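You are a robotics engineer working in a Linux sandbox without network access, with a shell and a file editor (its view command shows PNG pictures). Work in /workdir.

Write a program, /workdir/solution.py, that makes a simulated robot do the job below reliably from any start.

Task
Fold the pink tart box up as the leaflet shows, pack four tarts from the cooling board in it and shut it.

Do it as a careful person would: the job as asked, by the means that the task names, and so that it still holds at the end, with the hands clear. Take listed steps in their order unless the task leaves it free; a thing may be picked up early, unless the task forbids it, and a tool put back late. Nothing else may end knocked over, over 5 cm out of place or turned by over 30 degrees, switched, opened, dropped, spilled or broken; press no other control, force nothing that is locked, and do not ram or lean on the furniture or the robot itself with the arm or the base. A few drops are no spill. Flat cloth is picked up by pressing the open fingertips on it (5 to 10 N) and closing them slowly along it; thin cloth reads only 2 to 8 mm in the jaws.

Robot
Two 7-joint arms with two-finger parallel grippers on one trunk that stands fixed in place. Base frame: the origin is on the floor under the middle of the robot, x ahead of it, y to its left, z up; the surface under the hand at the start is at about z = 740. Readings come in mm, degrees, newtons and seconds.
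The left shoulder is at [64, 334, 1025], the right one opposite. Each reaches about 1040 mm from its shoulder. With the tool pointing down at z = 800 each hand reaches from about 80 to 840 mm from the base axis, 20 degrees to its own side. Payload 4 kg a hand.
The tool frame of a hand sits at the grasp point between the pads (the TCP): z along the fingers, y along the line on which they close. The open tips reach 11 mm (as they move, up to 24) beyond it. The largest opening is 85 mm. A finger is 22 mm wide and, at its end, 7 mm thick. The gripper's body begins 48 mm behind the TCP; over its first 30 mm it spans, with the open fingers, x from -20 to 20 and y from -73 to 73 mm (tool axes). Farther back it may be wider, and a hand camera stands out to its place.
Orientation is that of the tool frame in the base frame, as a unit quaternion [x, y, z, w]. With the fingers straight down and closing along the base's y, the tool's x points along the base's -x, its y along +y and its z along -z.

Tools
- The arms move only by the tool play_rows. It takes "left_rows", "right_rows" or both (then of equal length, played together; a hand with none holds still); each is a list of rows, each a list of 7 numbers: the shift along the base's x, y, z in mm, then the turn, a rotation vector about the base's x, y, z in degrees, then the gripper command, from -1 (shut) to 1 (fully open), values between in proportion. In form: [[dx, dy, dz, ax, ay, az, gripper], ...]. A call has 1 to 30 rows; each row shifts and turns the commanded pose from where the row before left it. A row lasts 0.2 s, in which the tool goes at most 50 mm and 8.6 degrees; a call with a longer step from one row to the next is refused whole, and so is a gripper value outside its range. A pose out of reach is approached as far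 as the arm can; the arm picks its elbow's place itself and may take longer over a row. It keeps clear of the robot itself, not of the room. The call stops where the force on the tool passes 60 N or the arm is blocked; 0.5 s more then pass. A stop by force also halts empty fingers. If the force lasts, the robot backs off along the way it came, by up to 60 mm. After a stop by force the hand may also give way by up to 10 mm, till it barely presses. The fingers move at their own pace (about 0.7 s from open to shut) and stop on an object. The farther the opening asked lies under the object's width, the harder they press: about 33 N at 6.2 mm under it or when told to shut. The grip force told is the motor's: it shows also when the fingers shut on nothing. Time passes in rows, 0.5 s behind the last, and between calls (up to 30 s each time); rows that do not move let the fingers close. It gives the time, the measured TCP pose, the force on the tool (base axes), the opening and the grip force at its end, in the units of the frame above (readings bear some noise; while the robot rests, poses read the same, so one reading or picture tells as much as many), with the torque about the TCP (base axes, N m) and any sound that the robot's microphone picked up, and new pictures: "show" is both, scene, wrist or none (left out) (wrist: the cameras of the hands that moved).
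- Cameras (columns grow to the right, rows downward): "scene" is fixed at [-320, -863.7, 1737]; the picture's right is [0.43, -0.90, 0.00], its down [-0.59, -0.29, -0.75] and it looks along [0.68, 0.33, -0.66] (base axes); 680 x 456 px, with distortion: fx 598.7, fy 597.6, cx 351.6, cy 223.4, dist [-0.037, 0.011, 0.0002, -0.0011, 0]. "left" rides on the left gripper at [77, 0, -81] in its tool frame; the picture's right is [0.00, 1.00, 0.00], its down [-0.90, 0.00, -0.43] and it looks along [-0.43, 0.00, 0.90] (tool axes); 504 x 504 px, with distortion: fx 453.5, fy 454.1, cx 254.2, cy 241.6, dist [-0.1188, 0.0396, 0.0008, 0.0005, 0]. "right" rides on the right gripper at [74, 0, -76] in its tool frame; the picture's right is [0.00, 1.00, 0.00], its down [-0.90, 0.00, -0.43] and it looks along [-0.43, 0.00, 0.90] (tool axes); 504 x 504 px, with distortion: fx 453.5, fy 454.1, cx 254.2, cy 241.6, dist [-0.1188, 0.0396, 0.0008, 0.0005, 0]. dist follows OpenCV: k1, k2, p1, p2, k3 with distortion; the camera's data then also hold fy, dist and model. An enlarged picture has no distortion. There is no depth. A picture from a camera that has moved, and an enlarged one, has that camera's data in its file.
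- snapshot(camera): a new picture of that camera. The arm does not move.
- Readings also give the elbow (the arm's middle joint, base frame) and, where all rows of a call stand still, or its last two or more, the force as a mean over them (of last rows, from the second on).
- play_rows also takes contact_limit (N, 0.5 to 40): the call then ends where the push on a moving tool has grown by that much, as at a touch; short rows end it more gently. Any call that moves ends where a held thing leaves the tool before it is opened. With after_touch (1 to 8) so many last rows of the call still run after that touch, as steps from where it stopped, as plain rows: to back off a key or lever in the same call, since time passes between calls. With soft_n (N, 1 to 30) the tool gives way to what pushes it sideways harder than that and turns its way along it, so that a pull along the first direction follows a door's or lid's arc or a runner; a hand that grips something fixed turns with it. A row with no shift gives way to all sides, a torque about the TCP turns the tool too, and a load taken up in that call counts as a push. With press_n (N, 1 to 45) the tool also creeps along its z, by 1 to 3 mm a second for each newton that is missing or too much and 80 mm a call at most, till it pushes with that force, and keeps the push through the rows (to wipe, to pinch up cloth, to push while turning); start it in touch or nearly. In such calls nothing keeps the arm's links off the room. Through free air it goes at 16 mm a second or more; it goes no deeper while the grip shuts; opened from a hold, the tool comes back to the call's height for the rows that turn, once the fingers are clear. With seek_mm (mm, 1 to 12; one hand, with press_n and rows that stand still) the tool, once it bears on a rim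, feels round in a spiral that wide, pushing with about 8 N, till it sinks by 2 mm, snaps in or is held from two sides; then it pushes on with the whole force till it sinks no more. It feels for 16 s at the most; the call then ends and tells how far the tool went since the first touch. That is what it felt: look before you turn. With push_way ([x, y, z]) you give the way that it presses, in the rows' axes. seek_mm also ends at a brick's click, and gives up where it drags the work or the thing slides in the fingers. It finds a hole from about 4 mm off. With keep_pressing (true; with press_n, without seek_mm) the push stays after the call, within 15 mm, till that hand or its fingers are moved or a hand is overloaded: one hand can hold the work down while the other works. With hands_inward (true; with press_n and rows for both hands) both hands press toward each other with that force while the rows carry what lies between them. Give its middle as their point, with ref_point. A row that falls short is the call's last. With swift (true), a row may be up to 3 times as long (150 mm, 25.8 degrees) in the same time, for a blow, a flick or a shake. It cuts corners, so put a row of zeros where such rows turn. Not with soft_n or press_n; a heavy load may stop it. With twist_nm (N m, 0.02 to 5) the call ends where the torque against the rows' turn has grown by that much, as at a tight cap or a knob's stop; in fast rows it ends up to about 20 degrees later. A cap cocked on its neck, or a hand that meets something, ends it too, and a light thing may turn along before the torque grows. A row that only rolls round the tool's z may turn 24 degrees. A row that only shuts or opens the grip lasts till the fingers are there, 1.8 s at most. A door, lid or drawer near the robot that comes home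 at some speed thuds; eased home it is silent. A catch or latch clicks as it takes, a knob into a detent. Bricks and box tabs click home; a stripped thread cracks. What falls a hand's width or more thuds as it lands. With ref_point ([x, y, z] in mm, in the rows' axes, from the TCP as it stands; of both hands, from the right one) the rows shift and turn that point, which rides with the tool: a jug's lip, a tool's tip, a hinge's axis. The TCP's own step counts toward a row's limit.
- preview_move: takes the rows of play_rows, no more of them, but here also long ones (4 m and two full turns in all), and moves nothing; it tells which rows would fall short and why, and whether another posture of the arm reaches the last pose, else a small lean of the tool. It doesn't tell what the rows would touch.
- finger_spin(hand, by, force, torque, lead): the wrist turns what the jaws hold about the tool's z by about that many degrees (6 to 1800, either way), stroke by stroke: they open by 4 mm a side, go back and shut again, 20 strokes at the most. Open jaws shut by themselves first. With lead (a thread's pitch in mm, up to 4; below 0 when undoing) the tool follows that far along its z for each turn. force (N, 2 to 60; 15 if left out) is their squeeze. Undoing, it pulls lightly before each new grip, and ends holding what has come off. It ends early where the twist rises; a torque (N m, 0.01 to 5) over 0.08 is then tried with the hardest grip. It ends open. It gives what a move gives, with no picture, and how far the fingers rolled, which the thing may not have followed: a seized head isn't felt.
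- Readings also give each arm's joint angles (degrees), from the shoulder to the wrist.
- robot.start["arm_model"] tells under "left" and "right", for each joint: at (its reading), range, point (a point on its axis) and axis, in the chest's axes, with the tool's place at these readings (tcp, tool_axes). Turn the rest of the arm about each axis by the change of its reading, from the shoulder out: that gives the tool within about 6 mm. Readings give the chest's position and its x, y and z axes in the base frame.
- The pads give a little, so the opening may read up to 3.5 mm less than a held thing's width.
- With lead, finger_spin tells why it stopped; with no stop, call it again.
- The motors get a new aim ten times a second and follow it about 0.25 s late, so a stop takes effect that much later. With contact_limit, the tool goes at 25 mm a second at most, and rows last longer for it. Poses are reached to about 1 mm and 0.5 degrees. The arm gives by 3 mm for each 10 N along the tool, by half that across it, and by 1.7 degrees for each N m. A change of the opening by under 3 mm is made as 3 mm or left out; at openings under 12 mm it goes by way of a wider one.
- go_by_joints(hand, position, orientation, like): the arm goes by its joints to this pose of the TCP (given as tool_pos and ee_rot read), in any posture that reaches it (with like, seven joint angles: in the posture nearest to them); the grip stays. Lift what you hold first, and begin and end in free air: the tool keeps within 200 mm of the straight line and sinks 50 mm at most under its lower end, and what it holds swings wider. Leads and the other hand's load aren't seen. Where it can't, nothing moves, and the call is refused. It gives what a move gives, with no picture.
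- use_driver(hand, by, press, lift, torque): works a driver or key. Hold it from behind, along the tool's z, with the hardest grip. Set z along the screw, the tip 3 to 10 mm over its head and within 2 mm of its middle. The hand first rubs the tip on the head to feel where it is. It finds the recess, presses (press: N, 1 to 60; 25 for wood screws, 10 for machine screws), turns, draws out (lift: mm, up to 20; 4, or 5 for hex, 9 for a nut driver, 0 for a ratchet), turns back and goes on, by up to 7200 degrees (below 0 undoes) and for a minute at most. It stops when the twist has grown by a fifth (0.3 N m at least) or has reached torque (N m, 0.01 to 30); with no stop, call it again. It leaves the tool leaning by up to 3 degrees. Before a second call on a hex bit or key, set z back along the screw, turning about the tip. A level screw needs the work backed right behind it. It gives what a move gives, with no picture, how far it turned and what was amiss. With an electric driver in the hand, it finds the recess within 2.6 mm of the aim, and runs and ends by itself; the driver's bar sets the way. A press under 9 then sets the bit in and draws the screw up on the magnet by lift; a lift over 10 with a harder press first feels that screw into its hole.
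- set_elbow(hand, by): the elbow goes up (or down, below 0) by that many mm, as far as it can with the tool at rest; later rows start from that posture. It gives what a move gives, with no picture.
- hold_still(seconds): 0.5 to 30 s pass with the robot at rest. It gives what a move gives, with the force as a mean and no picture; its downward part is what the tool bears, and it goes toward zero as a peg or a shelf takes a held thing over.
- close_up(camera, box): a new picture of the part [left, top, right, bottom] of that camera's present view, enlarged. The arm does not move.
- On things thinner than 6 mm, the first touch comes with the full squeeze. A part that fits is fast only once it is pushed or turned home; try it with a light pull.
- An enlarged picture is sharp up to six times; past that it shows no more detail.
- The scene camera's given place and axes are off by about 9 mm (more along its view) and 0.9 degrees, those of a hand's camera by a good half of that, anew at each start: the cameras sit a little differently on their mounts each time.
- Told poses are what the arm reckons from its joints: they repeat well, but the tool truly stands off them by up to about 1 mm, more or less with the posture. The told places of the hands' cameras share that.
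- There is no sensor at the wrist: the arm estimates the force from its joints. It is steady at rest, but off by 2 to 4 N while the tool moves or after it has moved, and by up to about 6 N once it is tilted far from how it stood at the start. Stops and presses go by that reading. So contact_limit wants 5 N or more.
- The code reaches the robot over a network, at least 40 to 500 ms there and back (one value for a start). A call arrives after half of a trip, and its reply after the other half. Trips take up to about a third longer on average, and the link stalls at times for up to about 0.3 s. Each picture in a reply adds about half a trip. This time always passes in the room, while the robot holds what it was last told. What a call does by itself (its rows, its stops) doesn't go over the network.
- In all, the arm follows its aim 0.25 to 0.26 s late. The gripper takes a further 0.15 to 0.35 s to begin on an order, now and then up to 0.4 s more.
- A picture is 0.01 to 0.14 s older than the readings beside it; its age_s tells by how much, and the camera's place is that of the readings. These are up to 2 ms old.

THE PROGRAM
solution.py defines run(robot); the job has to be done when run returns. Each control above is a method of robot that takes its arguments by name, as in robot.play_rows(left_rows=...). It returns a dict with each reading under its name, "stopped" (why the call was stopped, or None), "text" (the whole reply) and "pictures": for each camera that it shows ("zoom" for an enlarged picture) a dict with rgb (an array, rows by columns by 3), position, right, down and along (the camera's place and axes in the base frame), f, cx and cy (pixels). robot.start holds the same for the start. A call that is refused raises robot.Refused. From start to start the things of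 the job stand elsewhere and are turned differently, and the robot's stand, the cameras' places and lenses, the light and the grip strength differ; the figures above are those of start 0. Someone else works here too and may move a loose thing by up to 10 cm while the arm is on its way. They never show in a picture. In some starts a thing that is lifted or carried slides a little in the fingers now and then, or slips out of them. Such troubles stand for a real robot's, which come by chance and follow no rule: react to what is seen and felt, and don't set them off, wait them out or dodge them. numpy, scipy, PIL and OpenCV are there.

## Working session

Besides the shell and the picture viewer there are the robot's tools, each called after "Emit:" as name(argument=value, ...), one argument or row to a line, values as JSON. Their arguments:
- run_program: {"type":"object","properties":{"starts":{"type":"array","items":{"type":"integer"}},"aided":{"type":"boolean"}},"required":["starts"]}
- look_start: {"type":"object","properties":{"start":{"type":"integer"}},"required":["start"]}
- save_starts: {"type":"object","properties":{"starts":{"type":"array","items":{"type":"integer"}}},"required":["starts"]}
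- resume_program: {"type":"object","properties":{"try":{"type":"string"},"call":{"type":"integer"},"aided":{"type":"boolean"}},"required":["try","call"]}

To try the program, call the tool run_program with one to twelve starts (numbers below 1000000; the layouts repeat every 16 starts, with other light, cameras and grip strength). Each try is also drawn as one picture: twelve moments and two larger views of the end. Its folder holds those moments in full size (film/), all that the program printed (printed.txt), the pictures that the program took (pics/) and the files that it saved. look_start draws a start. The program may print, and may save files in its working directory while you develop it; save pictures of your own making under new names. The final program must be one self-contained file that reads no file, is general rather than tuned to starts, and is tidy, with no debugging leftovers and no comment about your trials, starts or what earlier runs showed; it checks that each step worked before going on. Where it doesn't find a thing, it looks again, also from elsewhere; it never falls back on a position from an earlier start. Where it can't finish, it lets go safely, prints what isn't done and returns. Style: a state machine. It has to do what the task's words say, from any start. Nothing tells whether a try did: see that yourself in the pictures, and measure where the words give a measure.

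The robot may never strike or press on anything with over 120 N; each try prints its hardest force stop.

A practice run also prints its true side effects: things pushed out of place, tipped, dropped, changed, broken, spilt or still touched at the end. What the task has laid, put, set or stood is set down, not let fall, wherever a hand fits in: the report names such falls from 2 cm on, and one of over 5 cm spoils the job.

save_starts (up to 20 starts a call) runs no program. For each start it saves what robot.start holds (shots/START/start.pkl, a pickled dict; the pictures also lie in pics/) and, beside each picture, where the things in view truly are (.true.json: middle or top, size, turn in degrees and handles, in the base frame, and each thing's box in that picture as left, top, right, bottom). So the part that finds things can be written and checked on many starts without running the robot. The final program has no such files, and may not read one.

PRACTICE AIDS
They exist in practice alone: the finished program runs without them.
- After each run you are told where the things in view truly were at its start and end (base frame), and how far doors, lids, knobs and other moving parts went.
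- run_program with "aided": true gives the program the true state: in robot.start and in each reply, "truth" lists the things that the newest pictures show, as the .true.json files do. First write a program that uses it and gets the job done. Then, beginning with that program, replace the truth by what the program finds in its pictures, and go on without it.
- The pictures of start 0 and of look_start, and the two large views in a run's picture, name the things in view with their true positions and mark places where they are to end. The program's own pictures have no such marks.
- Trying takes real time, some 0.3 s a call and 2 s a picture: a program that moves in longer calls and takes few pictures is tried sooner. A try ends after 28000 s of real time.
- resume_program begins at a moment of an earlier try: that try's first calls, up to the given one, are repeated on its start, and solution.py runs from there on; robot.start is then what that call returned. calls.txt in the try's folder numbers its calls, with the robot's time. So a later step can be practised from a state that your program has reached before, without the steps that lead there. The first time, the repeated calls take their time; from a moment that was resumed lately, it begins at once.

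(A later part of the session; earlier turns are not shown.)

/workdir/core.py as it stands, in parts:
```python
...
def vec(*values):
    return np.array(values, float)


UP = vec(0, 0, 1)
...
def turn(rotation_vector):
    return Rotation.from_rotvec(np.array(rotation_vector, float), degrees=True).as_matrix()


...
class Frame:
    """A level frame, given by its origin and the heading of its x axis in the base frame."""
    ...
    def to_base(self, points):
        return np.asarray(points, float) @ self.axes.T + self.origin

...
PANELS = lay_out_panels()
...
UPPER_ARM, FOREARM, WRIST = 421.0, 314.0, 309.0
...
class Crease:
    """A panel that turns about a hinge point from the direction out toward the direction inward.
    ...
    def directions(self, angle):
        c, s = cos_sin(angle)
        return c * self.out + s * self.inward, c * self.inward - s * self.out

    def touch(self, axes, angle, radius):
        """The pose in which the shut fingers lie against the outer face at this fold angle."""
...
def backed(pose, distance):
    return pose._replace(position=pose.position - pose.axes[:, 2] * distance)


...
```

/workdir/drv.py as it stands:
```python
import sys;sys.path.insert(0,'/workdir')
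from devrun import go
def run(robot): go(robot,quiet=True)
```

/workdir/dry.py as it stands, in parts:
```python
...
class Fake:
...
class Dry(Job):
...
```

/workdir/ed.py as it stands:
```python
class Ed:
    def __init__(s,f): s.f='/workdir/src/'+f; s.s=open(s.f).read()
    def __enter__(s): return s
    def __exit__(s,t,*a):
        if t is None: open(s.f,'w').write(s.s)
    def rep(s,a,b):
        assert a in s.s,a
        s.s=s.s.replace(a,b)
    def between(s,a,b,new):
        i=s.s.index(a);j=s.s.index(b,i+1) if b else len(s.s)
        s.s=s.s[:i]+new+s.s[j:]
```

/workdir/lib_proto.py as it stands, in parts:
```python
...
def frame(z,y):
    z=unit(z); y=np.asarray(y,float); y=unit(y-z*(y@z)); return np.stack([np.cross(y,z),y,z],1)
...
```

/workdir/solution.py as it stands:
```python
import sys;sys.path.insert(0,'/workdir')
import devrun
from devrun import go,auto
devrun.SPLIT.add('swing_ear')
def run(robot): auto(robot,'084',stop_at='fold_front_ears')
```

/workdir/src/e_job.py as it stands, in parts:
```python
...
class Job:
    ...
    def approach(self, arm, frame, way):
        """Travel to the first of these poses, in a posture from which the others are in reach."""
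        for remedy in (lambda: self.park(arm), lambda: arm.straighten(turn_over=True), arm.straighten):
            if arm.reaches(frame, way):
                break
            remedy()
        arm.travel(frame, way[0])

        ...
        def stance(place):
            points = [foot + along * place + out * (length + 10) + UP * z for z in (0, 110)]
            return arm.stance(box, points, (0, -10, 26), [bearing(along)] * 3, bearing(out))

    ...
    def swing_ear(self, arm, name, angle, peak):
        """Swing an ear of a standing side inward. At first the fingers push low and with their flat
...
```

```bash
cd /workdir && python - <<'E'
from ed import Ed
with Ed('e_job.py') as e:
    e.between("    def swing_ear(","        self.approach(arm, box, [backed(way[0], 155)",'''    def swing_ear(self, arm, name, angle, peak):
        """Swing an ear of a standing side inward. At first the fingers lean back and push low, or
        the side would tip in and wedge the ear on the card. Past the right angle the push would
        unfold the side, so there they drag the ear downward."""
        box, panel = self.box, PANELS[name]
        sign, end = np.sign(panel.hinge[:2])
        x = sign * (76.4 + 30 / np.tan(np.radians(self.state[panel.parent])))
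        axes = arm.stance(box, [(sign * 70, end * 100, 10)], (0, -10, 20), [90] * 3, 180 - 75 * end)

        def at(degrees, z, roll=0, lean=0):
            crease = Crease((x, panel.hinge[1], z), panel.out, (-sign, 0, 0), panel.length, top=44)
            leaning = turn(np.cross(crease.directions(degrees)[1], UP) * lean) @ axes @ turn(UP * roll)
            return crease.touch(leaning, degrees, panel.length - 12)._replace(opening=0)

        way = [at(a, np.interp(a, (40, 95, peak), (11, 21, 13)),
                  np.interp(a, (35, 95), (-end * (75 + 15 * sign), 0)),
                  np.interp(a, (0, 25, 70, 100), (0, 4, 4, 0)))
               for a in np.linspace(angle - 25, peak, 20)]
''')
E
python dry.py | grep -i "ear\|diag\|square"; sed -n '/^class Sight/,/^def colours/p' src/b_sight.py; grep "track" runs/084_start64/log.txt | tail -12 | cut -c1-200
```

```text
diag
   fold_back_ears/swing_ear:right back ear r span 252..566 hands 34 column 633 j6 55 card 122 plate 127 link 265
   fold_front_ears/swing_ear:right front ear r span 390..610 hands 18 column 599 j6 71 card 123 plate 228 link 217
square
class Sight:
    """What is known of the box's place, its fold angles and the cameras' mounts. Each entry of
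    unsure gives ranges of angles for hinges that have to be searched for together."""

    def __init__(self, table_height):
        self.card = Card()
        self.state = {'x': 0.0, 'y': 0.0, 'z': table_height, 'yaw': 0.0,
                      **{name: 0.0 for name in HINGES}}
        self.unsure = ()

    @property
    def box(self):
        return Frame([self.state[key] for key in 'xyz'], self.state['yaw'])

    def measure(self, view, reach, panels=tuple(PANELS)):
        """Pair the model's contours with the steps in pinkness up to reach pixels away."""
        view.mount(self.state)
        wanted = np.array([name in panels for name in PANELS])[self.card.owner]
        chosen, pixels, normals = self.card.contours(
            Card.placements(self.state), view, np.flatnonzero(wanted))
        offsets = np.arange(-reach - 1.5, reach + 1.6, 0.5)
        line = pixels[:, None] + normals[:, None] * offsets[:, None]
        amount, share = view.sample(view.pinkness, line), view.sample(view.pink, line)
        drop, offsets = amount[:, :-4] - amount[:, 4:], offsets[2:-2]
        merit = ((share[:, :-4] - share[:, 4:] + drop / 60)
                 * np.exp(-0.5 * (offsets / (0.8 * reach)) ** 2))
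        best = offsets[merit.argmax(1)][:, None]
        weights = np.maximum(drop, 0) ** 2 * (np.abs(offsets - best) <= 1.5) + 1e-9
        shift = (weights * offsets).sum(1) / weights.sum(1)
        found = merit.max(1, initial=0) > 0.3
        return chosen[found], (pixels + normals * shift[:, None])[found], normals[found], len(found)

    def misfit(self, state, views, pairs):
        placements, parts = Card.placements(state), []
        for view, (chosen, pixels, normals, _) in zip(views, pairs):
            view.mount(state)
            points = self.card.edge_points(placements, chosen)[0]
            parts.append(((view.project(points) - pixels) * normals).sum(1))
        return np.concatenate(parts)

    def fit(self, views, spreads, reaches=(10, 6, 3, 2)):
        """Adjust the named parts of the state, each held to its present value by its spread.
        Returns for each view the share of the model's contour that is found in place."""
        names = list(spreads)
        prior = np.array([self.state.setdefault(name, 0.0) for name in names])
        stiffness = np.array([spreads[name] for name in names], float) ** -2
        for reach in reaches:
            pairs = [self.measure(view, reach) for view in views]
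            errors = self.misfit(self.state, views, pairs)
            slopes = np.stack([
                self.misfit({**self.state, name: self.state[name] + 0.01}, views, pairs) - errors
                for name in names], 1) / 0.01
            now, step = np.array([self.state[name] for name in names]), np.zeros(len(names))
            for _ in range(6):
                weighted = slopes.T * 0.2 / (1 + ((errors + slopes @ step) * 4 / reach) ** 2)
                step = np.linalg.solve(weighted @ slopes + np.diag(stiffness),
                                       stiffness * (prior - now) - weighted @ errors)
            self.state.update(zip(names, now + step))
        return [float((np.abs(self.misfit(self.state, [view], [pair])) < 1.5).sum()
                      / max(pair[3], 40)) for view, pair in zip(views, pairs)]

    def cover(self, view):
        """By how many pixels the pink outweighs the rest within the model's outline."""
        inside = np.zeros(view.clear.shape, np.uint8)
        for panel, axes, shift in zip(PANELS.values(), *Card.placements(self.state)):
            pixels = view.project(panel.outline @ axes.T[:2] + axes[:, 2] * CARD / 2 + shift, 25)
            if (pixels != OFF_PICTURE).all():
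                cv2.fillPoly(inside, [np.round(pixels).astype(np.int32)], 1)
        return float(view.evidence[inside > 0].sum())

    def scan(self, view, ranges):
        """Set these hinges to the angles, out of their ranges, that explain the picture best."""
        panels, expected = carried_by(ranges), tuple(self.state[name] for name in ranges)

        def merit(angles):
            self.state.update(zip(ranges, angles))
            pair = self.measure(view, 3, panels)
            close = np.exp(-0.5 * (self.misfit(self.state, [view], [pair]) / 2.5) ** 2).sum()
            return close - 0.4 * pair[3] + self.cover(view) / 150

        choices = [expected, *itertools.product(*ranges.values())]
        self.state.update(zip(ranges, max(choices, key=merit)))

    def locate(self, views, radius, turns):
        """Search round the present place for where the model's pink shape matches the pictures.
        Returns the share of that shape that was seen to match."""
        cell, box = 4.0, self.box
        near, wide = (np.arange(-count, count + 1) * cell for count in (92, 92 + int(radius / cell)))
        evidence, seen = 0, 0
        for view in views:
            view.mount(self.state)
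            pixels = view.project(level_grid(box, wide, wide, CARD))
            evidence += view.sample(view.evidence, pixels)
            seen += view.sample(view.clear, pixels)
        evidence = (evidence / np.maximum(seen, 1)).astype(np.float32)
        targets = level_grid(box, near, near, CARD).reshape(-1, 3)
        shape = self.card.cast(Card.placements(self.state), views[0].eye, targets)[0]
        shape = shape.reshape(len(near), -1).astype(np.float32)
        template = 2 * shape - cv2.dilate(shape, np.ones((15, 15)))
        results = []
        for angle in turns:
            turned = cv2.warpAffine(
                template, cv2.getRotationMatrix2D((92, 92), -float(angle), 1), template.shape)
            _, score, _, (i, j) = cv2.minMaxLoc(cv2.matchTemplate(evidence, turned, cv2.TM_CCORR))
            results.append((score, wide[i + 92], wide[j + 92], angle))
        score, x, y, angle = max(results)
        self.state['x'], self.state['y'], _ = box.to_base((x, y, 0))
        self.state['yaw'] = wrap(box.yaw + angle)
        return score / np.abs(template).sum()

    def track(self, view):
        """Bring the state up to a new picture, searching for the unsure hinges and, if the box is
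        not where it was, ever more widely for its place. Returns whether it was recognised."""
        place, before, results = {'x': 8, 'y': 8, 'yaw': 4}, dict(self.state), []
        for search in ('here', 'near', 'far'):
            self.state.update(before)
            if search == 'far':
                self.locate([view], 130, range(-40, 41, 3))
            if search != 'here':
                self.fit([view], place, (20, 12, 6, 3))
            for ranges in self.unsure * min(len(self.unsure), 2):
                self.scan(view, ranges)
            folded = {name: 3 for name in HINGES if abs(self.state[name]) > 2}
            self.fit([view], {**place, **folded}, (8, 5, 3, 2))
            share = self.fit([view], place, (2,))[0]
            results.append((share - 0.03 * len(results), dict(self.state)))
            if share > 0.75:
                break
        self.share, state = max(results, key=lambda result: result[0])
        self.state.update(state if self.share > 0.4 else before)
        return self.share > 0.4


def colours(view, pixels):
   track True 0.87 0.3s err[-0.8, -0.5, 0.4] -0.1 LID-6/0 FL64/59 RBE-55/101 | est 
   track True 0.85 0.8s err[-0.9, -1.2, 0.4] -0.2 LID-6/0 FL65/59 RBE-55/101 | est RW95
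   track True 0.89 0.2s err[-0.1, 1.0, 0.4] -0.0 LID-6/0 FL65/59 RBE-55/101 | est 
   track True 0.88 0.3s err[-0.8, 0.8, 0.4] -0.2 LID-3/0 FL65/59 RBE-55/101 | est 
   track True 0.83 2.0s err[-0.8, -1.3, 0.4] -0.1 BW46/41 LID-8/0 FL65/59 RBE-55/101 | est BW46
   track True 0.87 0.3s err[0.5, 0.2, 0.4] -0.3 BW44/40 LID-8/0 FL65/59 RBE-55/101 | est 
   track True 0.88 0.3s err[0.2, 0.4, 0.4] -0.3 BW44/40 LID-8/-1 FL65/59 RBE-55/101 | est 
   track True 0.88 0.2s err[-0.3, 0.4, 0.4] -0.3 BW43/40 LID-8/-1 FL65/59 RBE-55/101 | est 
   track True 0.88 0.3s err[0.1, 0.7, 0.4] -0.3 LID-7/-1 FL65/59 RBE-55/101 | est 
   track True 0.88 0.3s err[-0.2, 0.4, 0.4] -0.3 LID-7/-1 FL65/59 RBE-55/101 | est 
   track True 0.94 13.6s err[-1.0, -0.6, 0.4] 0.2 LBE92/89 RBE-55/89 | est BW89 LID91
   track True 0.95 9.1s err[-1.8, -2.8, 0.4] 0.0 FW86/89 BW91/87 LID89/93 LBE92/89 RBE-55/89 | est BW91 LID89
```

```bash
cd /workdir && cat > /tmp/t.py <<'E'
import sys;sys.path.insert(0,'/workdir')
from dry import *
for sh in [(322,246),(318,300),(249,335),(254,340),(249,300),(300,220)]:
    f=Fake();j=Dry(f);f.job=j;B=Frame((0,0,740),135);o=j.right.shoulder-B.axes@vec(*sh,0)
    j.state.update(x=o[0],y=o[1],yaw=135);j.state.update({'right side':90});j.table=type('T',(),{'frame':Frame(j.box.to_base((40,0,0)),135)})
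    def ap(arm,frame,way):
        print(sh,'tilt %.1f'%np.degrees(np.arcsin(-way[1].axes[1,2])),[round(np.linalg.norm(frame.to_base(backed(p,WRIST).position)-arm.shoulder)) for p in way]);raise StopIteration
    j.approach=ap
    try: j.swing_ear(j.right,'right back ear',-32,162)
    except StopIteration: pass
E
python /tmp/t.py
```

```text
(322, 246) tilt -0.0 [331, 259, 262, 269, 277, 317, 344, 344]
(318, 300) tilt -0.0 [358, 293, 291, 295, 300, 340, 371, 373]
(249, 335) tilt -0.0 [349, 282, 274, 273, 273, 310, 346, 353]
(254, 340) tilt -0.0 [355, 289, 281, 279, 280, 317, 353, 360]
(249, 300) tilt -4.0 [347, 271, 265, 263, 263, 301, 337, 344]
(300, 220) tilt -10.0 [346, 263, 263, 267, 269, 310, 342, 346]
```

```bash
cd /workdir && python -c "import dv"; cp drv.py solution.py
```

```text
(no output)
```

Emit:
run_program(
  starts=[87,103,80,93,84,83,90,91,88,81,85,82],
  aided=true,
)

```text
start 87: the program ran to its end; ended at 962 s after 539 calls; force stops 0; side effects: none; picture: runs/086_start87/film.png
truly, at the start (base frame, mm): pink tart box middle [636.0, -464.0, 741.0], turned 134.0 degrees; tart middle [897.0, -195.0, 759.0], turned 99.0 degrees; pink tart box inside top [635.0, -465.0, 743.0], turned 134.0 degrees; tart middle [733.0, -220.0, 759.0], turned 173.0 degrees; tart middle [815.0, -207.0, 759.0], turned 136.0 degrees; tart middle [651.0, -232.0, 759.0], turned -150.0 degrees; pink tart box right back ear middle [494.0, -465.0, 741.0], turned to 0.0 degrees (shut 90.0, open 0.0); pink tart box right lid wing middle [427.0, -542.0, 741.0], turned to 0.0 degrees (shut 90.0, open 0.0); pink tart box back wall middle [561.0, -536.0, 741.0], turned to -0.0 degrees (shut 90.0, open 0.0); pink tart box lid middle [491.0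, -604.0, 741.0], turned to 0.0 degrees (shut 90.0, open 0.0); juice cup middle [647.0, 180.0, 758.0], turned -45.0 degrees; juice strainer middle [711.0, 117.0, 753.0], turned -45.0 degrees; pink tart box right side middle [568.0, -393.0, 741.0], turned to 0.0 degrees (shut 90.0, open 0.0); pink tart box lid flap middle [423.0, -668.0, 741.0], turned to 0.0 degrees (shut 90.0, open 0.0); spindle cap middle [771.0, 64.0, 748.0], turned -45.0 degrees; pink tart box left lid wing middle [550.0, -669.0, 741.0], turned to 0.0 degrees (shut 90.0, open 0.0)
truly, at the end (base frame, mm): pink tart box middle [487.0, -427.0, 741.0], turned 134.0 degrees; pink tart box inside top [486.0, -428.0, 743.0], turned 134.0 degrees; pink tart box right side middle [434.0, -371.0, 763.0], turned to 90.2 degrees (shut 90.0, open 0.0); pink tart box right lid wing middle [435.0, -378.0, 768.0], turned to 94.0 degrees (shut 90.0, open 0.0); pink tart box wall top middle [544.0, -372.0, 785.0], turned to 84.2 degrees (shut 90.0, open 0.0); pink tart box lid flap middle [538.0, -378.0, 768.0], turned to 86.6 degrees (shut 90.0, open 0.0); pink tart box inner wall middle [541.0, -375.0, 764.0], turned to 94.8 degrees (shut 90.0, open 0.0); pink tart box lid middle [482.0, -431.0, 785.0], turned to 92.8 degrees (shut 90.0, open 0.0); pink tart box front wall middle [546.0, -370.0, 763.0], turned to 89.3 degrees (shut 90.0, open 0.0); crate end middle [322.0, -767.0, 810.0], turned -135.0 degrees; pink tart box back wall middle [427.0, -484.0, 763.0], turned to 87.0 degrees (shut 90.0, open 0.0); pink tart box left back ear middle [466.0, -519.0, 763.0], turned to 89.3 degrees (shut 90.0, open 0.0); crate end middle [296.0, -793.0, 810.0], turned -135.0 degrees; cross divider middle [269.0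, -820.0, 781.0], turned -135.0 degrees; pink tart box left lid wing middle [533.0, -480.0, 768.0], turned to 95.6 degrees (shut 90.0, open 0.0); pink tart box left side middle [540.0, -482.0, 763.0], turned to 89.8 degrees (shut 90.0, open 0.0)
truly, parts that move: pink tart box right back ear turns from 90 (shut) to 0 (open) degrees: 0 at the start, -57.4 to 154.1 on the way, 89.4 at the end; pink tart box right lid wing turns from 90 (shut) to 0 (open) degrees: 0 at the start, 0 to 159.6 on the way, 94 at the end; pink tart box back wall turns from 90 (shut) to 0 (open) degrees: -0 at the start, -0.1 to 90.6 on the way, 87 at the end; pink tart box lid turns from 90 (shut) to 0 (open) degrees: 0 at the start, -2.4 to 92.8 on the way, 92.8 at the end; pink tart box right side turns from 90 (shut) to 0 (open) degrees: 0 at the start, 0 to 154.2 on the way, 90.2 at the end; pink tart box lid flap turns from 90 (shut) to 0 (open) degrees: 0 at the start, 0 to 108.8 on the way, 86.6 at the end; pink tart box left lid wing turns from 90 (shut) to 0 (open) degrees: 0 at the start, 0 to 162.2 on the way, 95.6 at the end; pink tart box left back ear turns from 90 (shut) to 0 (open) degrees: 0 at the start, -64.9 to 160.4 on the way, 89.3 at the end
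end c539 t962 real 683s err[1.3, -1.6, 0.5] 0.3 FW87/89 WT80/84 BW90/87 LBE94/89 LW98/96 | FW89 WT84 IW95 BW87 LID93 FL87 LS90 LBE89 LFE90 LW96 RS90 RBE89 RFE90 RW94

start 103: the program ran to its end; ended at 1180 s after 534 calls; force stops 0; side effects: none; picture: runs/086_start103/film.png
truly, at the start (base frame, mm): pink tart box middle [636.0, -464.0, 741.0], turned 134.0 degrees; tart middle [897.0, -195.0, 759.0], turned 99.0 degrees; pink tart box inside top [635.0, -465.0, 743.0], turned 134.0 degrees; tart middle [733.0, -220.0, 759.0], turned 173.0 degrees; tart middle [815.0, -207.0, 759.0], turned 136.0 degrees; tart middle [651.0, -232.0, 759.0], turned -150.0 degrees; pink tart box right back ear middle [494.0, -465.0, 741.0], turned to 0.0 degrees (shut 90.0, open 0.0); pink tart box right side middle [568.0, -393.0, 741.0], turned to 0.0 degrees (shut 90.0, open 0.0); pink tart box back wall middle [561.0, -536.0, 741.0], turned to -0.0 degrees (shut 90.0, open 0.0); pink tart box right lid wing middle [427.0, -542.0, 741.0], turned to 0.0 degrees (shut 90.0, open 0.0); pink tart box lid middle [491.0, -604.0, 741.0], turned to 0.0 degrees (shut 90.0, open 0.0); pink tart box right front ear middle [644.0, -321.0, 741.0], turned to -0.0 degrees (shut 90.0, open 0.0); pink tart box front wall middle [710.0, -393.0, 741.0], turned to -0.0 degrees (shut 90.0, open 0.0); pink tart box left back ear middle [630.0, -606.0, 741.0], turned to 0.0 degrees (shut 90.0, open 0.0); pink tart box left side middle [704.0, -535.0, 741.0], turned to 0.0 degrees (shut 90.0, open 0.0); pink tart box wall top middle [728.0, -376.0, 741.0], turned to 0.0 degrees (shut 90.0, open 0.0)
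truly, at the end (base frame, mm): pink tart box middle [484.0, -426.0, 741.0], turned 135.0 degrees; pink tart box inside top [483.0, -427.0, 743.0], turned 135.0 degrees; pink tart box right side middle [431.0, -371.0, 763.0], turned to 89.9 degrees (shut 90.0, open 0.0); pink tart box right lid wing middle [432.0, -378.0, 768.0], turned to 95.0 degrees (shut 90.0, open 0.0); pink tart box wall top middle [540.0, -371.0, 785.0], turned to 83.8 degrees (shut 90.0, open 0.0); pink tart box right back ear middle [392.0, -444.0, 763.0], turned to 89.3 degrees (shut 90.0, open 0.0); pink tart box lid flap middle [534.0, -376.0, 766.0], turned to 86.2 degrees (shut 90.0, open 0.0); pink tart box inner wall middle [538.0, -373.0, 764.0], turned to 95.2 degrees (shut 90.0, open 0.0); pink tart box front wall middle [543.0, -368.0, 763.0], turned to 89.3 degrees (shut 90.0, open 0.0); pink tart box lid middle [479.0, -431.0, 784.0], turned to 93.3 degrees (shut 90.0, open 0.0); crate end middle [322.0, -767.0, 810.0], turned -135.0 degrees; pink tart box back wall middle [425.0, -484.0, 763.0], turned to 87.1 degrees (shut 90.0, open 0.0); pink tart box left back ear middle [465.0, -518.0, 763.0], turned to 89.3 degrees (shut 90.0, open 0.0); crate end middle [296.0, -793.0, 810.0], turned -135.0 degrees; cross divider middle [269.0, -820.0, 781.0], turned -135.0 degrees; pink tart box left lid wing middle [531.0, -479.0, 768.0], turned to 95.7 degrees (shut 90.0, open 0.0)
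truly, parts that move: pink tart box right back ear turns from 90 (shut) to 0 (open) degrees: 0 at the start, -61.8 to 153.9 on the way, 89.3 at the end; pink tart box right side turns from 90 (shut) to 0 (open) degrees: 0 at the start, 0 to 155.4 on the way, 89.9 at the end; pink tart box back wall turns from 90 (shut) to 0 (open) degrees: -0 at the start, -0.1 to 90.6 on the way, 87.1 at the end; pink tart box right lid wing turns from 90 (shut) to 0 (open) degrees: 0 at the start, 0 to 160.5 on the way, 95 at the end; pink tart box lid turns from 90 (shut) to 0 (open) degrees: 0 at the start, -2.4 to 93.3 on the way, 93.3 at the end; pink tart box right front ear turns from 90 (shut) to 0 (open) degrees: -0 at the start, -61.8 to 142.7 on the way, 89.5 at the end; pink tart box front wall turns from 90 (shut) to 0 (open) degrees: -0 at the start, -0 to 90.7 on the way, 89.3 at the end; pink tart box left back ear turns from 90 (shut) to 0 (open) degrees: 0 at the start, -64.3 to 158.4 on the way, 89.3 at the end
end c534 t1180 real 774s err[0.3, -0.7, 0.7] 0.5 WT80/84 LBE93/89 LW99/96 | FW89 WT84 IW95 BW87 LID93 FL86 LS90 LBE89 LFE90 LW96 RS90 RBE89 RFE90 RW95

start 80: the program ran to its end; ended at 1011 s after 535 calls; force stops 0; side effects: none; picture: runs/086_start80/film.png
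truly, at the start (base frame, mm): pink tart box middle [563.0, -427.0, 741.0], turned 131.0 degrees; tart middle [901.0, -257.0, 759.0], turned 77.0 degrees; pink tart box inside top [562.0, -428.0, 743.0], turned 131.0 degrees; tart middle [795.0, -129.0, 759.0], turned 151.0 degrees; tart middle [848.0, -193.0, 759.0], turned 114.0 degrees; tart middle [955.0, -320.0, 759.0], turned 40.0 degrees; pink tart box left back ear middle [550.0, -568.0, 741.0], turned to 0.0 degrees (shut 90.0, open 0.0); pink tart box back wall middle [485.0, -494.0, 741.0], turned to -0.0 degrees (shut 90.0, open 0.0); pink tart box left lid wing middle [467.0, -627.0, 741.0], turned to 0.0 degrees (shut 90.0, open 0.0); pink tart box left side middle [627.0, -501.0, 741.0], turned to 0.0 degrees (shut 90.0, open 0.0); pink tart box lid middle [411.0, -559.0, 741.0], turned to 0.0 degrees (shut 90.0, open 0.0); tart box leaflet middle [667.0, -740.0, 873.0], turned -123.0 degrees; pink tart box right back ear middle [421.0, -420.0, 741.0], turned to 0.0 degrees (shut 90.0, open 0.0); pink tart box right lid wing middle [351.0, -494.0, 741.0], turned to 0.0 degrees (shut 90.0, open 0.0); pink tart box right side middle [499.0, -353.0, 741.0], turned to 0.0 degrees (shut 90.0, open 0.0); pink tart box lid flap middle [341.0, -620.0, 741.0], turned to 0.0 degrees (shut 90.0, open 0.0)
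truly, at the end (base frame, mm): pink tart box middle [532.0, -380.0, 741.0], turned 134.0 degrees; pink tart box inside top [531.0, -381.0, 743.0], turned 134.0 degrees; pink tart box right side middle [479.0, -325.0, 763.0], turned to 89.7 degrees (shut 90.0, open 0.0); pink tart box right lid wing middle [480.0, -332.0, 768.0], turned to 93.7 degrees (shut 90.0, open 0.0); pink tart box wall top middle [589.0, -325.0, 785.0], turned to 81.4 degrees (shut 90.0, open 0.0); pink tart box right back ear middle [440.0, -397.0, 763.0], turned to 89.3 degrees (shut 90.0, open 0.0); pink tart box lid flap middle [583.0, -331.0, 767.0], turned to 86.5 degrees (shut 90.0, open 0.0); pink tart box inner wall middle [586.0, -328.0, 764.0], turned to 97.5 degrees (shut 90.0, open 0.0); pink tart box lid middle [527.0, -385.0, 784.0], turned to 93.0 degrees (shut 90.0, open 0.0); pink tart box front wall middle [591.0, -323.0, 763.0], turned to 89.4 degrees (shut 90.0, open 0.0); pink tart box back wall middle [473.0, -438.0, 763.0], turned to 87.1 degrees (shut 90.0, open 0.0); crate end middle [322.0, -767.0, 810.0], turned -135.0 degrees; pink tart box left lid wing middle [578.0, -433.0, 768.0], turned to 95.7 degrees (shut 90.0, open 0.0); crate end middle [296.0, -793.0, 810.0], turned -135.0 degrees; pink tart box left side middle [586.0, -435.0, 763.0], turned to 89.8 degrees (shut 90.0, open 0.0); cross divider middle [269.0, -820.0, 781.0], turned -135.0 degrees
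truly, parts that move: pink tart box left back ear turns from 90 (shut) to 0 (open) degrees: 0 at the start, -66.9 to 158.1 on the way, 89.3 at the end; pink tart box back wall turns from 90 (shut) to 0 (open) degrees: -0 at the start, -0.1 to 90.6 on the way, 87.1 at the end; pink tart box left lid wing turns from 90 (shut) to 0 (open) degrees: 0 at the start, 0 to 163.6 on the way, 95.7 at the end; pink tart box left side turns from 90 (shut) to 0 (open) degrees: 0 at the start, -0.1 to 157 on the way, 89.8 at the end; pink tart box lid turns from 90 (shut) to 0 (open) degrees: 0 at the start, -2.4 to 93 on the way, 93 at the end; pink tart box right back ear turns from 90 (shut) to 0 (open) degrees: 0 at the start, -55.3 to 156.7 on the way, 89.3 at the end; pink tart box right lid wing turns from 90 (shut) to 0 (open) degrees: 0 at the start, 0 to 158.8 on the way, 93.7 at the end; pink tart box right side turns from 90 (shut) to 0 (open) degrees: 0 at the start, 0 to 153.4 on the way, 89.7 at the end
end c535 t1011 real 767s err[-0.4, -1.2, 0.5] -0.3 FW86/89 BW90/87 LID89/93 LBE93/89 | FW89 WT81 IW98 BW87 LID93 FL86 LS90 LBE89 LFE90 LW96 RS90 RBE89 RFE90 RW94

start 93: the program ran to its end; ended at 1042 s after 524 calls; force stops 0; side effects: none; picture: runs/086_start93/film.png
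truly, at the start (base frame, mm): pink tart box middle [580.0, -447.0, 741.0], turned 123.0 degrees; tart middle [775.0, -155.0, 759.0], turned 100.0 degrees; pink tart box inside top [578.0, -447.0, 743.0], turned 123.0 degrees; tart middle [848.0, -304.0, 759.0], turned 26.0 degrees; tart middle [812.0, -230.0, 759.0], turned 63.0 degrees; tart middle [739.0, -81.0, 759.0], turned 137.0 degrees; pink tart box left back ear middle [547.0, -585.0, 741.0], turned to 0.0 degrees (shut 90.0, open 0.0); pink tart box back wall middle [493.0, -503.0, 741.0], turned to -0.0 degrees (shut 90.0, open 0.0); pink tart box left lid wing middle [457.0, -632.0, 741.0], turned to 0.0 degrees (shut 90.0, open 0.0); pink tart box lid middle [411.0, -556.0, 741.0], turned to 0.0 degrees (shut 90.0, open 0.0); pink tart box left side middle [633.0, -529.0, 741.0], turned to 0.0 degrees (shut 90.0, open 0.0); pink tart box right back ear middle [440.0, -421.0, 741.0], turned to 0.0 degrees (shut 90.0, open 0.0); pink tart box right lid wing middle [361.0, -484.0, 741.0], turned to 0.0 degrees (shut 90.0, open 0.0); pink tart box right side middle [526.0, -364.0, 741.0], turned to 0.0 degrees (shut 90.0, open 0.0); pink tart box lid flap middle [333.0, -608.0, 741.0], turned to 0.0 degrees (shut 90.0, open 0.0); pink tart box front wall middle [666.0, -390.0, 741.0], turned to -0.0 degrees (shut 90.0, open 0.0)
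truly, at the end (base frame, mm): pink tart box inside top [514.0, -325.0, 743.0], turned 134.0 degrees; pink tart box right side middle [462.0, -269.0, 763.0], turned to 90.3 degrees (shut 90.0, open 0.0); pink tart box right lid wing middle [462.0, -276.0, 768.0], turned to 94.3 degrees (shut 90.0, open 0.0); pink tart box wall top middle [571.0, -269.0, 785.0], turned to 84.3 degrees (shut 90.0, open 0.0); pink tart box lid flap middle [565.0, -274.0, 766.0], turned to 86.2 degrees (shut 90.0, open 0.0); pink tart box inner wall middle [568.0, -271.0, 764.0], turned to 94.7 degrees (shut 90.0, open 0.0); pink tart box front wall middle [574.0, -266.0, 763.0], turned to 89.3 degrees (shut 90.0, open 0.0); pink tart box lid middle [510.0, -328.0, 784.0], turned to 93.3 degrees (shut 90.0, open 0.0); pink tart box back wall middle [456.0, -381.0, 763.0], turned to 87.1 degrees (shut 90.0, open 0.0); pink tart box left back ear middle [495.0, -416.0, 763.0], turned to 89.3 degrees (shut 90.0, open 0.0); crate end middle [287.0, -731.0, 810.0], turned -135.0 degrees; pink tart box left lid wing middle [561.0, -377.0, 768.0], turned to 96.5 degrees (shut 90.0, open 0.0); pink tart box left side middle [568.0, -378.0, 763.0], turned to 90.0 degrees (shut 90.0, open 0.0); crate end middle [260.0, -758.0, 810.0], turned -135.0 degrees; cross divider middle [233.0, -785.0, 781.0], turned -135.0 degrees; short board stand middle [233.0, -785.0, 752.0], turned -135.0 degrees
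truly, parts that move: pink tart box left back ear turns from 90 (shut) to 0 (open) degrees: 0 at the start, -68.6 to 158.9 on the way, 89.3 at the end; pink tart box back wall turns from 90 (shut) to 0 (open) degrees: -0 at the start, -0.1 to 90.6 on the way, 87.1 at the end; pink tart box left lid wing turns from 90 (shut) to 0 (open) degrees: 0 at the start, 0 to 163.3 on the way, 96.5 at the end; pink tart box lid turns from 90 (shut) to 0 (open) degrees: 0 at the start, -2.4 to 93.3 on the way, 93.3 at the end; pink tart box left side turns from 90 (shut) to 0 (open) degrees: 0 at the start, -0.1 to 157.4 on the way, 90 at the end; pink tart box right back ear turns from 90 (shut) to 0 (open) degrees: 0 at the start, -61.5 to 155.8 on the way, 89.4 at the end; pink tart box right lid wing turns from 90 (shut) to 0 (open) degrees: 0 at the start, 0 to 161 on the way, 94.3 at the end; pink tart box right side turns from 90 (shut) to 0 (open) degrees: 0 at the start, 0 to 155.1 on the way, 90.3 at the end
end c524 t1042 real 752s err[-0.4, -0.1, 0.8] -0.4 WT80/84 LID91/93 LBE92/89 | FW89 WT84 IW95 BW87 LID93 FL86 LS90 LBE89 LFE90 LW96 RS90 RBE89 RFE90 RW94

start 84: the program ran to its end; ended at 945 s after 530 calls; force stops 0; side effects: none; picture: runs/086_start84/film.png
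truly, at the start (base frame, mm): pink tart box middle [597.0, -400.0, 741.0], turned 146.0 degrees; tart middle [779.0, -252.0, 759.0], turned -81.0 degrees; pink tart box inside top [596.0, -401.0, 743.0], turned 146.0 degrees; tart middle [815.0, -327.0, 759.0], turned -44.0 degrees; tart middle [743.0, -177.0, 759.0], turned -118.0 degrees; tart middle [707.0, -102.0, 759.0], turned -155.0 degrees; pink tart box lid middle [484.0, -566.0, 741.0], turned to 0.0 degrees (shut 90.0, open 0.0); pink tart box right lid wing middle [409.0, -519.0, 741.0], turned to 0.0 degrees (shut 90.0, open 0.0); pink tart box back wall middle [539.0, -485.0, 741.0], turned to -0.0 degrees (shut 90.0, open 0.0); pink tart box left lid wing middle [556.0, -618.0, 741.0], turned to 0.0 degrees (shut 90.0, open 0.0); pink tart box lid flap middle [431.0, -643.0, 741.0], turned to 0.0 degrees (shut 90.0, open 0.0); pink tart box right back ear middle [459.0, -430.0, 741.0], turned to 0.0 degrees (shut 90.0, open 0.0); pink tart box left back ear middle [621.0, -540.0, 741.0], turned to 0.0 degrees (shut 90.0, open 0.0); crate end middle [287.0, -731.0, 810.0], turned -135.0 degrees; pink tart box right side middle [516.0, -345.0, 741.0], turned to 0.0 degrees (shut 90.0, open 0.0); tart box leaflet middle [754.0, -706.0, 873.0], turned -119.0 degrees
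truly, at the end (base frame, mm): pink tart box middle [522.0, -317.0, 741.0], turned 134.0 degrees; pink tart box inside top [520.0, -318.0, 743.0], turned 134.0 degrees; pink tart box right side middle [468.0, -263.0, 763.0], turned to 90.2 degrees (shut 90.0, open 0.0); pink tart box right lid wing middle [469.0, -270.0, 767.0], turned to 93.7 degrees (shut 90.0, open 0.0); pink tart box wall top middle [578.0, -262.0, 785.0], turned to 82.2 degrees (shut 90.0, open 0.0); pink tart box right back ear middle [429.0, -335.0, 763.0], turned to 89.4 degrees (shut 90.0, open 0.0); pink tart box lid flap middle [572.0, -268.0, 766.0], turned to 86.1 degrees (shut 90.0, open 0.0); pink tart box inner wall middle [575.0, -265.0, 764.0], turned to 96.7 degrees (shut 90.0, open 0.0); pink tart box front wall middle [580.0, -260.0, 763.0], turned to 89.4 degrees (shut 90.0, open 0.0); pink tart box lid middle [517.0, -322.0, 784.0], turned to 93.4 degrees (shut 90.0, open 0.0); pink tart box back wall middle [462.0, -375.0, 763.0], turned to 87.1 degrees (shut 90.0, open 0.0); pink tart box left back ear middle [502.0, -409.0, 763.0], turned to 89.4 degrees (shut 90.0, open 0.0); pink tart box left lid wing middle [568.0, -371.0, 767.0], turned to 95.6 degrees (shut 90.0, open 0.0); crate end middle [287.0, -731.0, 810.0], turned -135.0 degrees; pink tart box left side middle [575.0, -372.0, 763.0], turned to 90.3 degrees (shut 90.0, open 0.0); crate end middle [260.0, -758.0, 810.0], turned -135.0 degrees
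truly, parts that move: pink tart box lid turns from 90 (shut) to 0 (open) degrees: 0 at the start, -2.5 to 93.4 on the way, 93.4 at the end; pink tart box right lid wing turns from 90 (shut) to 0 (open) degrees: 0 at the start, 0 to 159.3 on the way, 93.7 at the end; pink tart box back wall turns from 90 (shut) to 0 (open) degrees: -0 at the start, -0 to 90.6 on the way, 87.1 at the end; pink tart box left lid wing turns from 90 (shut) to 0 (open) degrees: 0 at the start, 0 to 162.1 on the way, 95.6 at the end; pink tart box lid flap turns from 90 (shut) to 0 (open) degrees: 0 at the start, 0 to 105 on the way, 86.1 at the end; pink tart box right back ear turns from 90 (shut) to 0 (open) degrees: 0 at the start, -63.6 to 156.4 on the way, 89.4 at the end; pink tart box left back ear turns from 90 (shut) to 0 (open) degrees: 0 at the start, -67 to 158 on the way, 89.4 at the end; pink tart box right side turns from 90 (shut) to 0 (open) degrees: 0 at the start, 0 to 155.8 on the way, 90.2 at the end
end c530 t944 real 678s err[0.2, -1.3, 0.6] -0.4 LBE92/89 | FW89 WT82 IW97 BW87 LID93 FL86 LS90 LBE89 LFE90 LW96 RS90 RBE89 RFE90 RW94

start 83: the program ran to its end; ended at 1113 s after 543 calls; force stops 0; side effects: none; picture: runs/086_start83/film.png
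truly, at the start (base frame, mm): pink tart box middle [595.0, -510.0, 741.0], turned 122.0 degrees; tart middle [779.0, -236.0, 759.0], turned -121.0 degrees; pink tart box inside top [594.0, -511.0, 743.0], turned 122.0 degrees; tart middle [748.0, -159.0, 759.0], turned -158.0 degrees; tart middle [843.0, -389.0, 759.0], turned -47.0 degrees; tart middle [811.0, -312.0, 759.0], turned -84.0 degrees; pink tart box right lid wing middle [375.0, -543.0, 741.0], turned to 0.0 degrees (shut 90.0, open 0.0); pink tart box lid middle [424.0, -617.0, 741.0], turned to 0.0 degrees (shut 90.0, open 0.0); pink tart box right back ear middle [456.0, -481.0, 741.0], turned to 0.0 degrees (shut 90.0, open 0.0); crate end middle [287.0, -731.0, 810.0], turned -135.0 degrees; pink tart box lid flap middle [345.0, -666.0, 741.0], turned to 0.0 degrees (shut 90.0, open 0.0); pink tart box back wall middle [507.0, -565.0, 741.0], turned to -0.0 degrees (shut 90.0, open 0.0); crate end middle [260.0, -758.0, 810.0], turned -135.0 degrees; pink tart box left lid wing middle [468.0, -693.0, 741.0], turned to 0.0 degrees (shut 90.0, open 0.0); pink tart box right side middle [543.0, -427.0, 741.0], turned to 0.0 degrees (shut 90.0, open 0.0); pink tart box left back ear middle [560.0, -648.0, 741.0], turned to 0.0 degrees (shut 90.0, open 0.0)
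truly, at the end (base frame, mm): pink tart box middle [540.0, -301.0, 741.0], turned 135.0 degrees; pink tart box inside top [539.0, -302.0, 743.0], turned 135.0 degrees; pink tart box right side middle [486.0, -247.0, 763.0], turned to 89.9 degrees (shut 90.0, open 0.0); pink tart box right lid wing middle [487.0, -254.0, 767.0], turned to 94.6 degrees (shut 90.0, open 0.0); pink tart box wall top middle [596.0, -245.0, 785.0], turned to 81.6 degrees (shut 90.0, open 0.0); pink tart box right back ear middle [448.0, -319.0, 763.0], turned to 89.3 degrees (shut 90.0, open 0.0); pink tart box lid flap middle [590.0, -251.0, 766.0], turned to 86.1 degrees (shut 90.0, open 0.0); pink tart box inner wall middle [593.0, -248.0, 764.0], turned to 97.3 degrees (shut 90.0, open 0.0); pink tart box front wall middle [598.0, -243.0, 763.0], turned to 89.4 degrees (shut 90.0, open 0.0); pink tart box lid middle [535.0, -306.0, 784.0], turned to 93.4 degrees (shut 90.0, open 0.0); pink tart box back wall middle [482.0, -359.0, 763.0], turned to 87.1 degrees (shut 90.0, open 0.0); pink tart box left back ear middle [521.0, -393.0, 763.0], turned to 89.3 degrees (shut 90.0, open 0.0); pink tart box left lid wing middle [587.0, -354.0, 767.0], turned to 96.2 degrees (shut 90.0, open 0.0); pink tart box left side middle [594.0, -355.0, 763.0], turned to 89.8 degrees (shut 90.0, open 0.0); crate end middle [287.0, -731.0, 810.0], turned -135.0 degrees; crate end middle [260.0, -758.0, 810.0], turned -135.0 degrees
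truly, parts that move: pink tart box right lid wing turns from 90 (shut) to 0 (open) degrees: 0 at the start, 0 to 159.9 on the way, 94.6 at the end; pink tart box lid turns from 90 (shut) to 0 (open) degrees: 0 at the start, -2.6 to 93.4 on the way, 93.4 at the end; pink tart box right back ear turns from 90 (shut) to 0 (open) degrees: 0 at the start, -63.3 to 156 on the way, 89.3 at the end; pink tart box lid flap turns from 90 (shut) to 0 (open) degrees: 0 at the start, 0 to 106.1 on the way, 86.1 at the end; pink tart box back wall turns from 90 (shut) to 0 (open) degrees: -0 at the start, -0 to 90.6 on the way, 87.1 at the end; pink tart box left lid wing turns from 90 (shut) to 0 (open) degrees: 0 at the start, 0 to 163.8 on the way, 96.2 at the end; pink tart box right side turns from 90 (shut) to 0 (open) degrees: 0 at the start, 0 to 155.7 on the way, 89.9 at the end; pink tart box left back ear turns from 90 (shut) to 0 (open) degrees: 0 at the start, -68.4 to 157.5 on the way, 89.3 at the end
end c543 t1113 real 782s err[-1.0, -3.6, 1.1] -0.0 BW90/87 LID89/93 LBE92/89 LW99/96 | FW89 WT82 IW97 BW87 LID93 FL86 LS90 LBE89 LFE90 LW96 RS90 RBE89 RFE90 RW95

start 90: the program ran to its end; ended at 1020 s after 551 calls; force stops 0; side effects: none; picture: runs/086_start90/film.png
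truly, at the start (base frame, mm): pink tart box middle [564.0, -453.0, 741.0], turned 141.0 degrees; tart middle [765.0, -262.0, 759.0], turned 71.0 degrees; pink tart box inside top [563.0, -454.0, 743.0], turned 141.0 degrees; tart middle [719.0, -193.0, 759.0], turned 108.0 degrees; tart middle [674.0, -124.0, 759.0], turned 145.0 degrees; tart middle [811.0, -331.0, 759.0], turned 34.0 degrees; pink tart box lid middle [438.0, -610.0, 741.0], turned to 0.0 degrees (shut 90.0, open 0.0); pink tart box back wall middle [499.0, -533.0, 741.0], turned to -0.0 degrees (shut 90.0, open 0.0); pink tart box left lid wing middle [505.0, -667.0, 741.0], turned to 0.0 degrees (shut 90.0, open 0.0); pink tart box left back ear middle [576.0, -594.0, 741.0], turned to 0.0 degrees (shut 90.0, open 0.0); pink tart box right lid wing middle [367.0, -556.0, 741.0], turned to 0.0 degrees (shut 90.0, open 0.0); pink tart box right back ear middle [424.0, -471.0, 741.0], turned to 0.0 degrees (shut 90.0, open 0.0); pink tart box lid flap middle [379.0, -682.0, 741.0], turned to 0.0 degrees (shut 90.0, open 0.0); crate end middle [287.0, -731.0, 810.0], turned -135.0 degrees; pink tart box left side middle [641.0, -514.0, 741.0], turned to 0.0 degrees (shut 90.0, open 0.0); pink tart box right side middle [488.0, -391.0, 741.0], turned to 0.0 degrees (shut 90.0, open 0.0)
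truly, at the end (base frame, mm): pink tart box middle [533.0, -306.0, 741.0], turned 136.0 degrees; pink tart box inside top [532.0, -308.0, 743.0], turned 136.0 degrees; pink tart box right side middle [478.0, -253.0, 763.0], turned to 90.2 degrees (shut 90.0, open 0.0); pink tart box right lid wing middle [479.0, -260.0, 767.0], turned to 95.6 degrees (shut 90.0, open 0.0); pink tart box wall top middle [588.0, -250.0, 785.0], turned to 82.7 degrees (shut 90.0, open 0.0); pink tart box lid flap middle [582.0, -256.0, 765.0], turned to 85.9 degrees (shut 90.0, open 0.0); pink tart box right back ear middle [441.0, -326.0, 763.0], turned to 89.4 degrees (shut 90.0, open 0.0); pink tart box inner wall middle [585.0, -253.0, 764.0], turned to 96.2 degrees (shut 90.0, open 0.0); pink tart box front wall middle [590.0, -248.0, 763.0], turned to 89.4 degrees (shut 90.0, open 0.0); pink tart box lid middle [528.0, -311.0, 783.0], turned to 93.6 degrees (shut 90.0, open 0.0); pink tart box back wall middle [475.0, -366.0, 763.0], turned to 87.1 degrees (shut 90.0, open 0.0); pink tart box left lid wing middle [580.0, -359.0, 767.0], turned to 95.8 degrees (shut 90.0, open 0.0); pink tart box left side middle [588.0, -360.0, 763.0], turned to 90.1 degrees (shut 90.0, open 0.0); crate end middle [287.0, -731.0, 810.0], turned -135.0 degrees; crate end middle [260.0, -758.0, 810.0], turned -135.0 degrees; cooling board middle [742.0, -227.0, 745.0], turned 34.0 degrees
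truly, parts that move: pink tart box lid turns from 90 (shut) to 0 (open) degrees: 0 at the start, -2.5 to 93.6 on the way, 93.6 at the end; pink tart box back wall turns from 90 (shut) to 0 (open) degrees: -0 at the start, -0 to 90.6 on the way, 87.1 at the end; pink tart box left lid wing turns from 90 (shut) to 0 (open) degrees: 0 at the start, 0 to 162.7 on the way, 95.8 at the end; pink tart box left back ear turns from 90 (shut) to 0 (open) degrees: 0 at the start, -68.2 to 157.3 on the way, 89.4 at the end; pink tart box right lid wing turns from 90 (shut) to 0 (open) degrees: 0 at the start, 0 to 161.9 on the way, 95.6 at the end; pink tart box right back ear turns from 90 (shut) to 0 (open) degrees: 0 at the start, -61.1 to 155 on the way, 89.4 at the end; pink tart box lid flap turns from 90 (shut) to 0 (open) degrees: 0 at the start, 0 to 114 on the way, 85.9 at the end; pink tart box left side turns from 90 (shut) to 0 (open) degrees: 0 at the start, -0.1 to 157.5 on the way, 90.1 at the end
end c551 t1020 real 756s err[0.7, -2.4, 0.7] 0.4 FW86/89 WT80/83 BW90/87 | FW89 WT83 IW96 BW87 LID94 FL86 LS90 LBE89 LFE90 LW96 RS90 RBE89 RFE90 RW96

start 91: the program ran to its end; ended at 929 s after 528 calls; force stops 0; side effects: none; picture: runs/086_start91/film.png
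truly, at the start (base frame, mm): pink tart box middle [570.0, -336.0, 741.0], turned 132.0 degrees; tart middle [784.0, -108.0, 759.0], turned -164.0 degrees; pink tart box inside top [569.0, -338.0, 743.0], turned 132.0 degrees; tart middle [806.0, -188.0, 759.0], turned -127.0 degrees; tart middle [828.0, -268.0, 759.0], turned -90.0 degrees; tart middle [851.0, -348.0, 759.0], turned -53.0 degrees; pink tart box back wall middle [493.0, -405.0, 741.0], turned to -0.0 degrees (shut 90.0, open 0.0); pink tart box lid middle [420.0, -470.0, 741.0], turned to 0.0 degrees (shut 90.0, open 0.0); pink tart box left back ear middle [559.0, -478.0, 741.0], turned to 0.0 degrees (shut 90.0, open 0.0); pink tart box left lid wing middle [477.0, -538.0, 741.0], turned to 0.0 degrees (shut 90.0, open 0.0); pink tart box right back ear middle [429.0, -332.0, 741.0], turned to 0.0 degrees (shut 90.0, open 0.0); pink tart box right lid wing middle [359.0, -406.0, 741.0], turned to 0.0 degrees (shut 90.0, open 0.0); pink tart box lid flap middle [350.0, -533.0, 741.0], turned to 0.0 degrees (shut 90.0, open 0.0); pink tart box left side middle [636.0, -410.0, 741.0], turned to 0.0 degrees (shut 90.0, open 0.0); pink tart box right side middle [505.0, -263.0, 741.0], turned to 0.0 degrees (shut 90.0, open 0.0); pink tart box right front ear middle [584.0, -193.0, 741.0], turned to -0.0 degrees (shut 90.0, open 0.0)
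truly, at the end (base frame, mm): pink tart box middle [536.0, -302.0, 741.0], turned 135.0 degrees; pink tart box inside top [534.0, -303.0, 743.0], turned 135.0 degrees; pink tart box right side middle [481.0, -248.0, 763.0], turned to 89.7 degrees (shut 90.0, open 0.0); pink tart box right lid wing middle [482.0, -255.0, 767.0], turned to 94.4 degrees (shut 90.0, open 0.0); pink tart box wall top middle [591.0, -246.0, 785.0], turned to 82.8 degrees (shut 90.0, open 0.0); pink tart box right back ear middle [443.0, -321.0, 763.0], turned to 89.3 degrees (shut 90.0, open 0.0); pink tart box lid flap middle [585.0, -252.0, 765.0], turned to 85.9 degrees (shut 90.0, open 0.0); pink tart box inner wall middle [588.0, -249.0, 764.0], turned to 96.2 degrees (shut 90.0, open 0.0); pink tart box front wall middle [593.0, -244.0, 763.0], turned to 89.4 degrees (shut 90.0, open 0.0); pink tart box lid middle [531.0, -307.0, 783.0], turned to 93.6 degrees (shut 90.0, open 0.0); pink tart box back wall middle [477.0, -361.0, 763.0], turned to 87.1 degrees (shut 90.0, open 0.0); pink tart box left side middle [590.0, -356.0, 763.0], turned to 89.8 degrees (shut 90.0, open 0.0); crate end middle [287.0, -731.0, 810.0], turned -135.0 degrees; juice strainer middle [675.0, 152.0, 753.0], turned -45.0 degrees; juice cup middle [612.0, 216.0, 758.0], turned -45.0 degrees; crate end middle [260.0, -758.0, 810.0], turned -135.0 degrees
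truly, parts that move: pink tart box back wall turns from 90 (shut) to 0 (open) degrees: -0 at the start, -0 to 90.6 on the way, 87.1 at the end; pink tart box lid turns from 90 (shut) to 0 (open) degrees: 0 at the start, -2.5 to 93.6 on the way, 93.6 at the end; pink tart box left back ear turns from 90 (shut) to 0 (open) degrees: 0 at the start, -65.2 to 159.1 on the way, 89.3 at the end; pink tart box left lid wing turns from 90 (shut) to 0 (open) degrees: 0 at the start, 0 to 163.2 on the way, 95.4 at the end; pink tart box right back ear turns from 90 (shut) to 0 (open) degrees: 0 at the start, -66.4 to 156 on the way, 89.3 at the end; pink tart box right lid wing turns from 90 (shut) to 0 (open) degrees: 0 at the start, 0 to 160.5 on the way, 94.4 at the end; pink tart box lid flap turns from 90 (shut) to 0 (open) degrees: 0 at the start, 0 to 106.4 on the way, 85.9 at the end; pink tart box left side turns from 90 (shut) to 0 (open) degrees: 0 at the start, -0.1 to 156.5 on the way, 89.8 at the end
end c528 t929 real 694s err[0.3, -1.9, 0.9] -0.2 WT80/83 LID91/94 LBE93/89 | FW89 WT83 IW96 BW87 LID94 FL86 LS90 LBE89 LFE90 LW95 RS90 RBE89 RFE90 RW94

start 88: the program ran to its end; ended at 1086 s after 559 calls; force stops 0; side effects: none; picture: runs/086_start88/film.png
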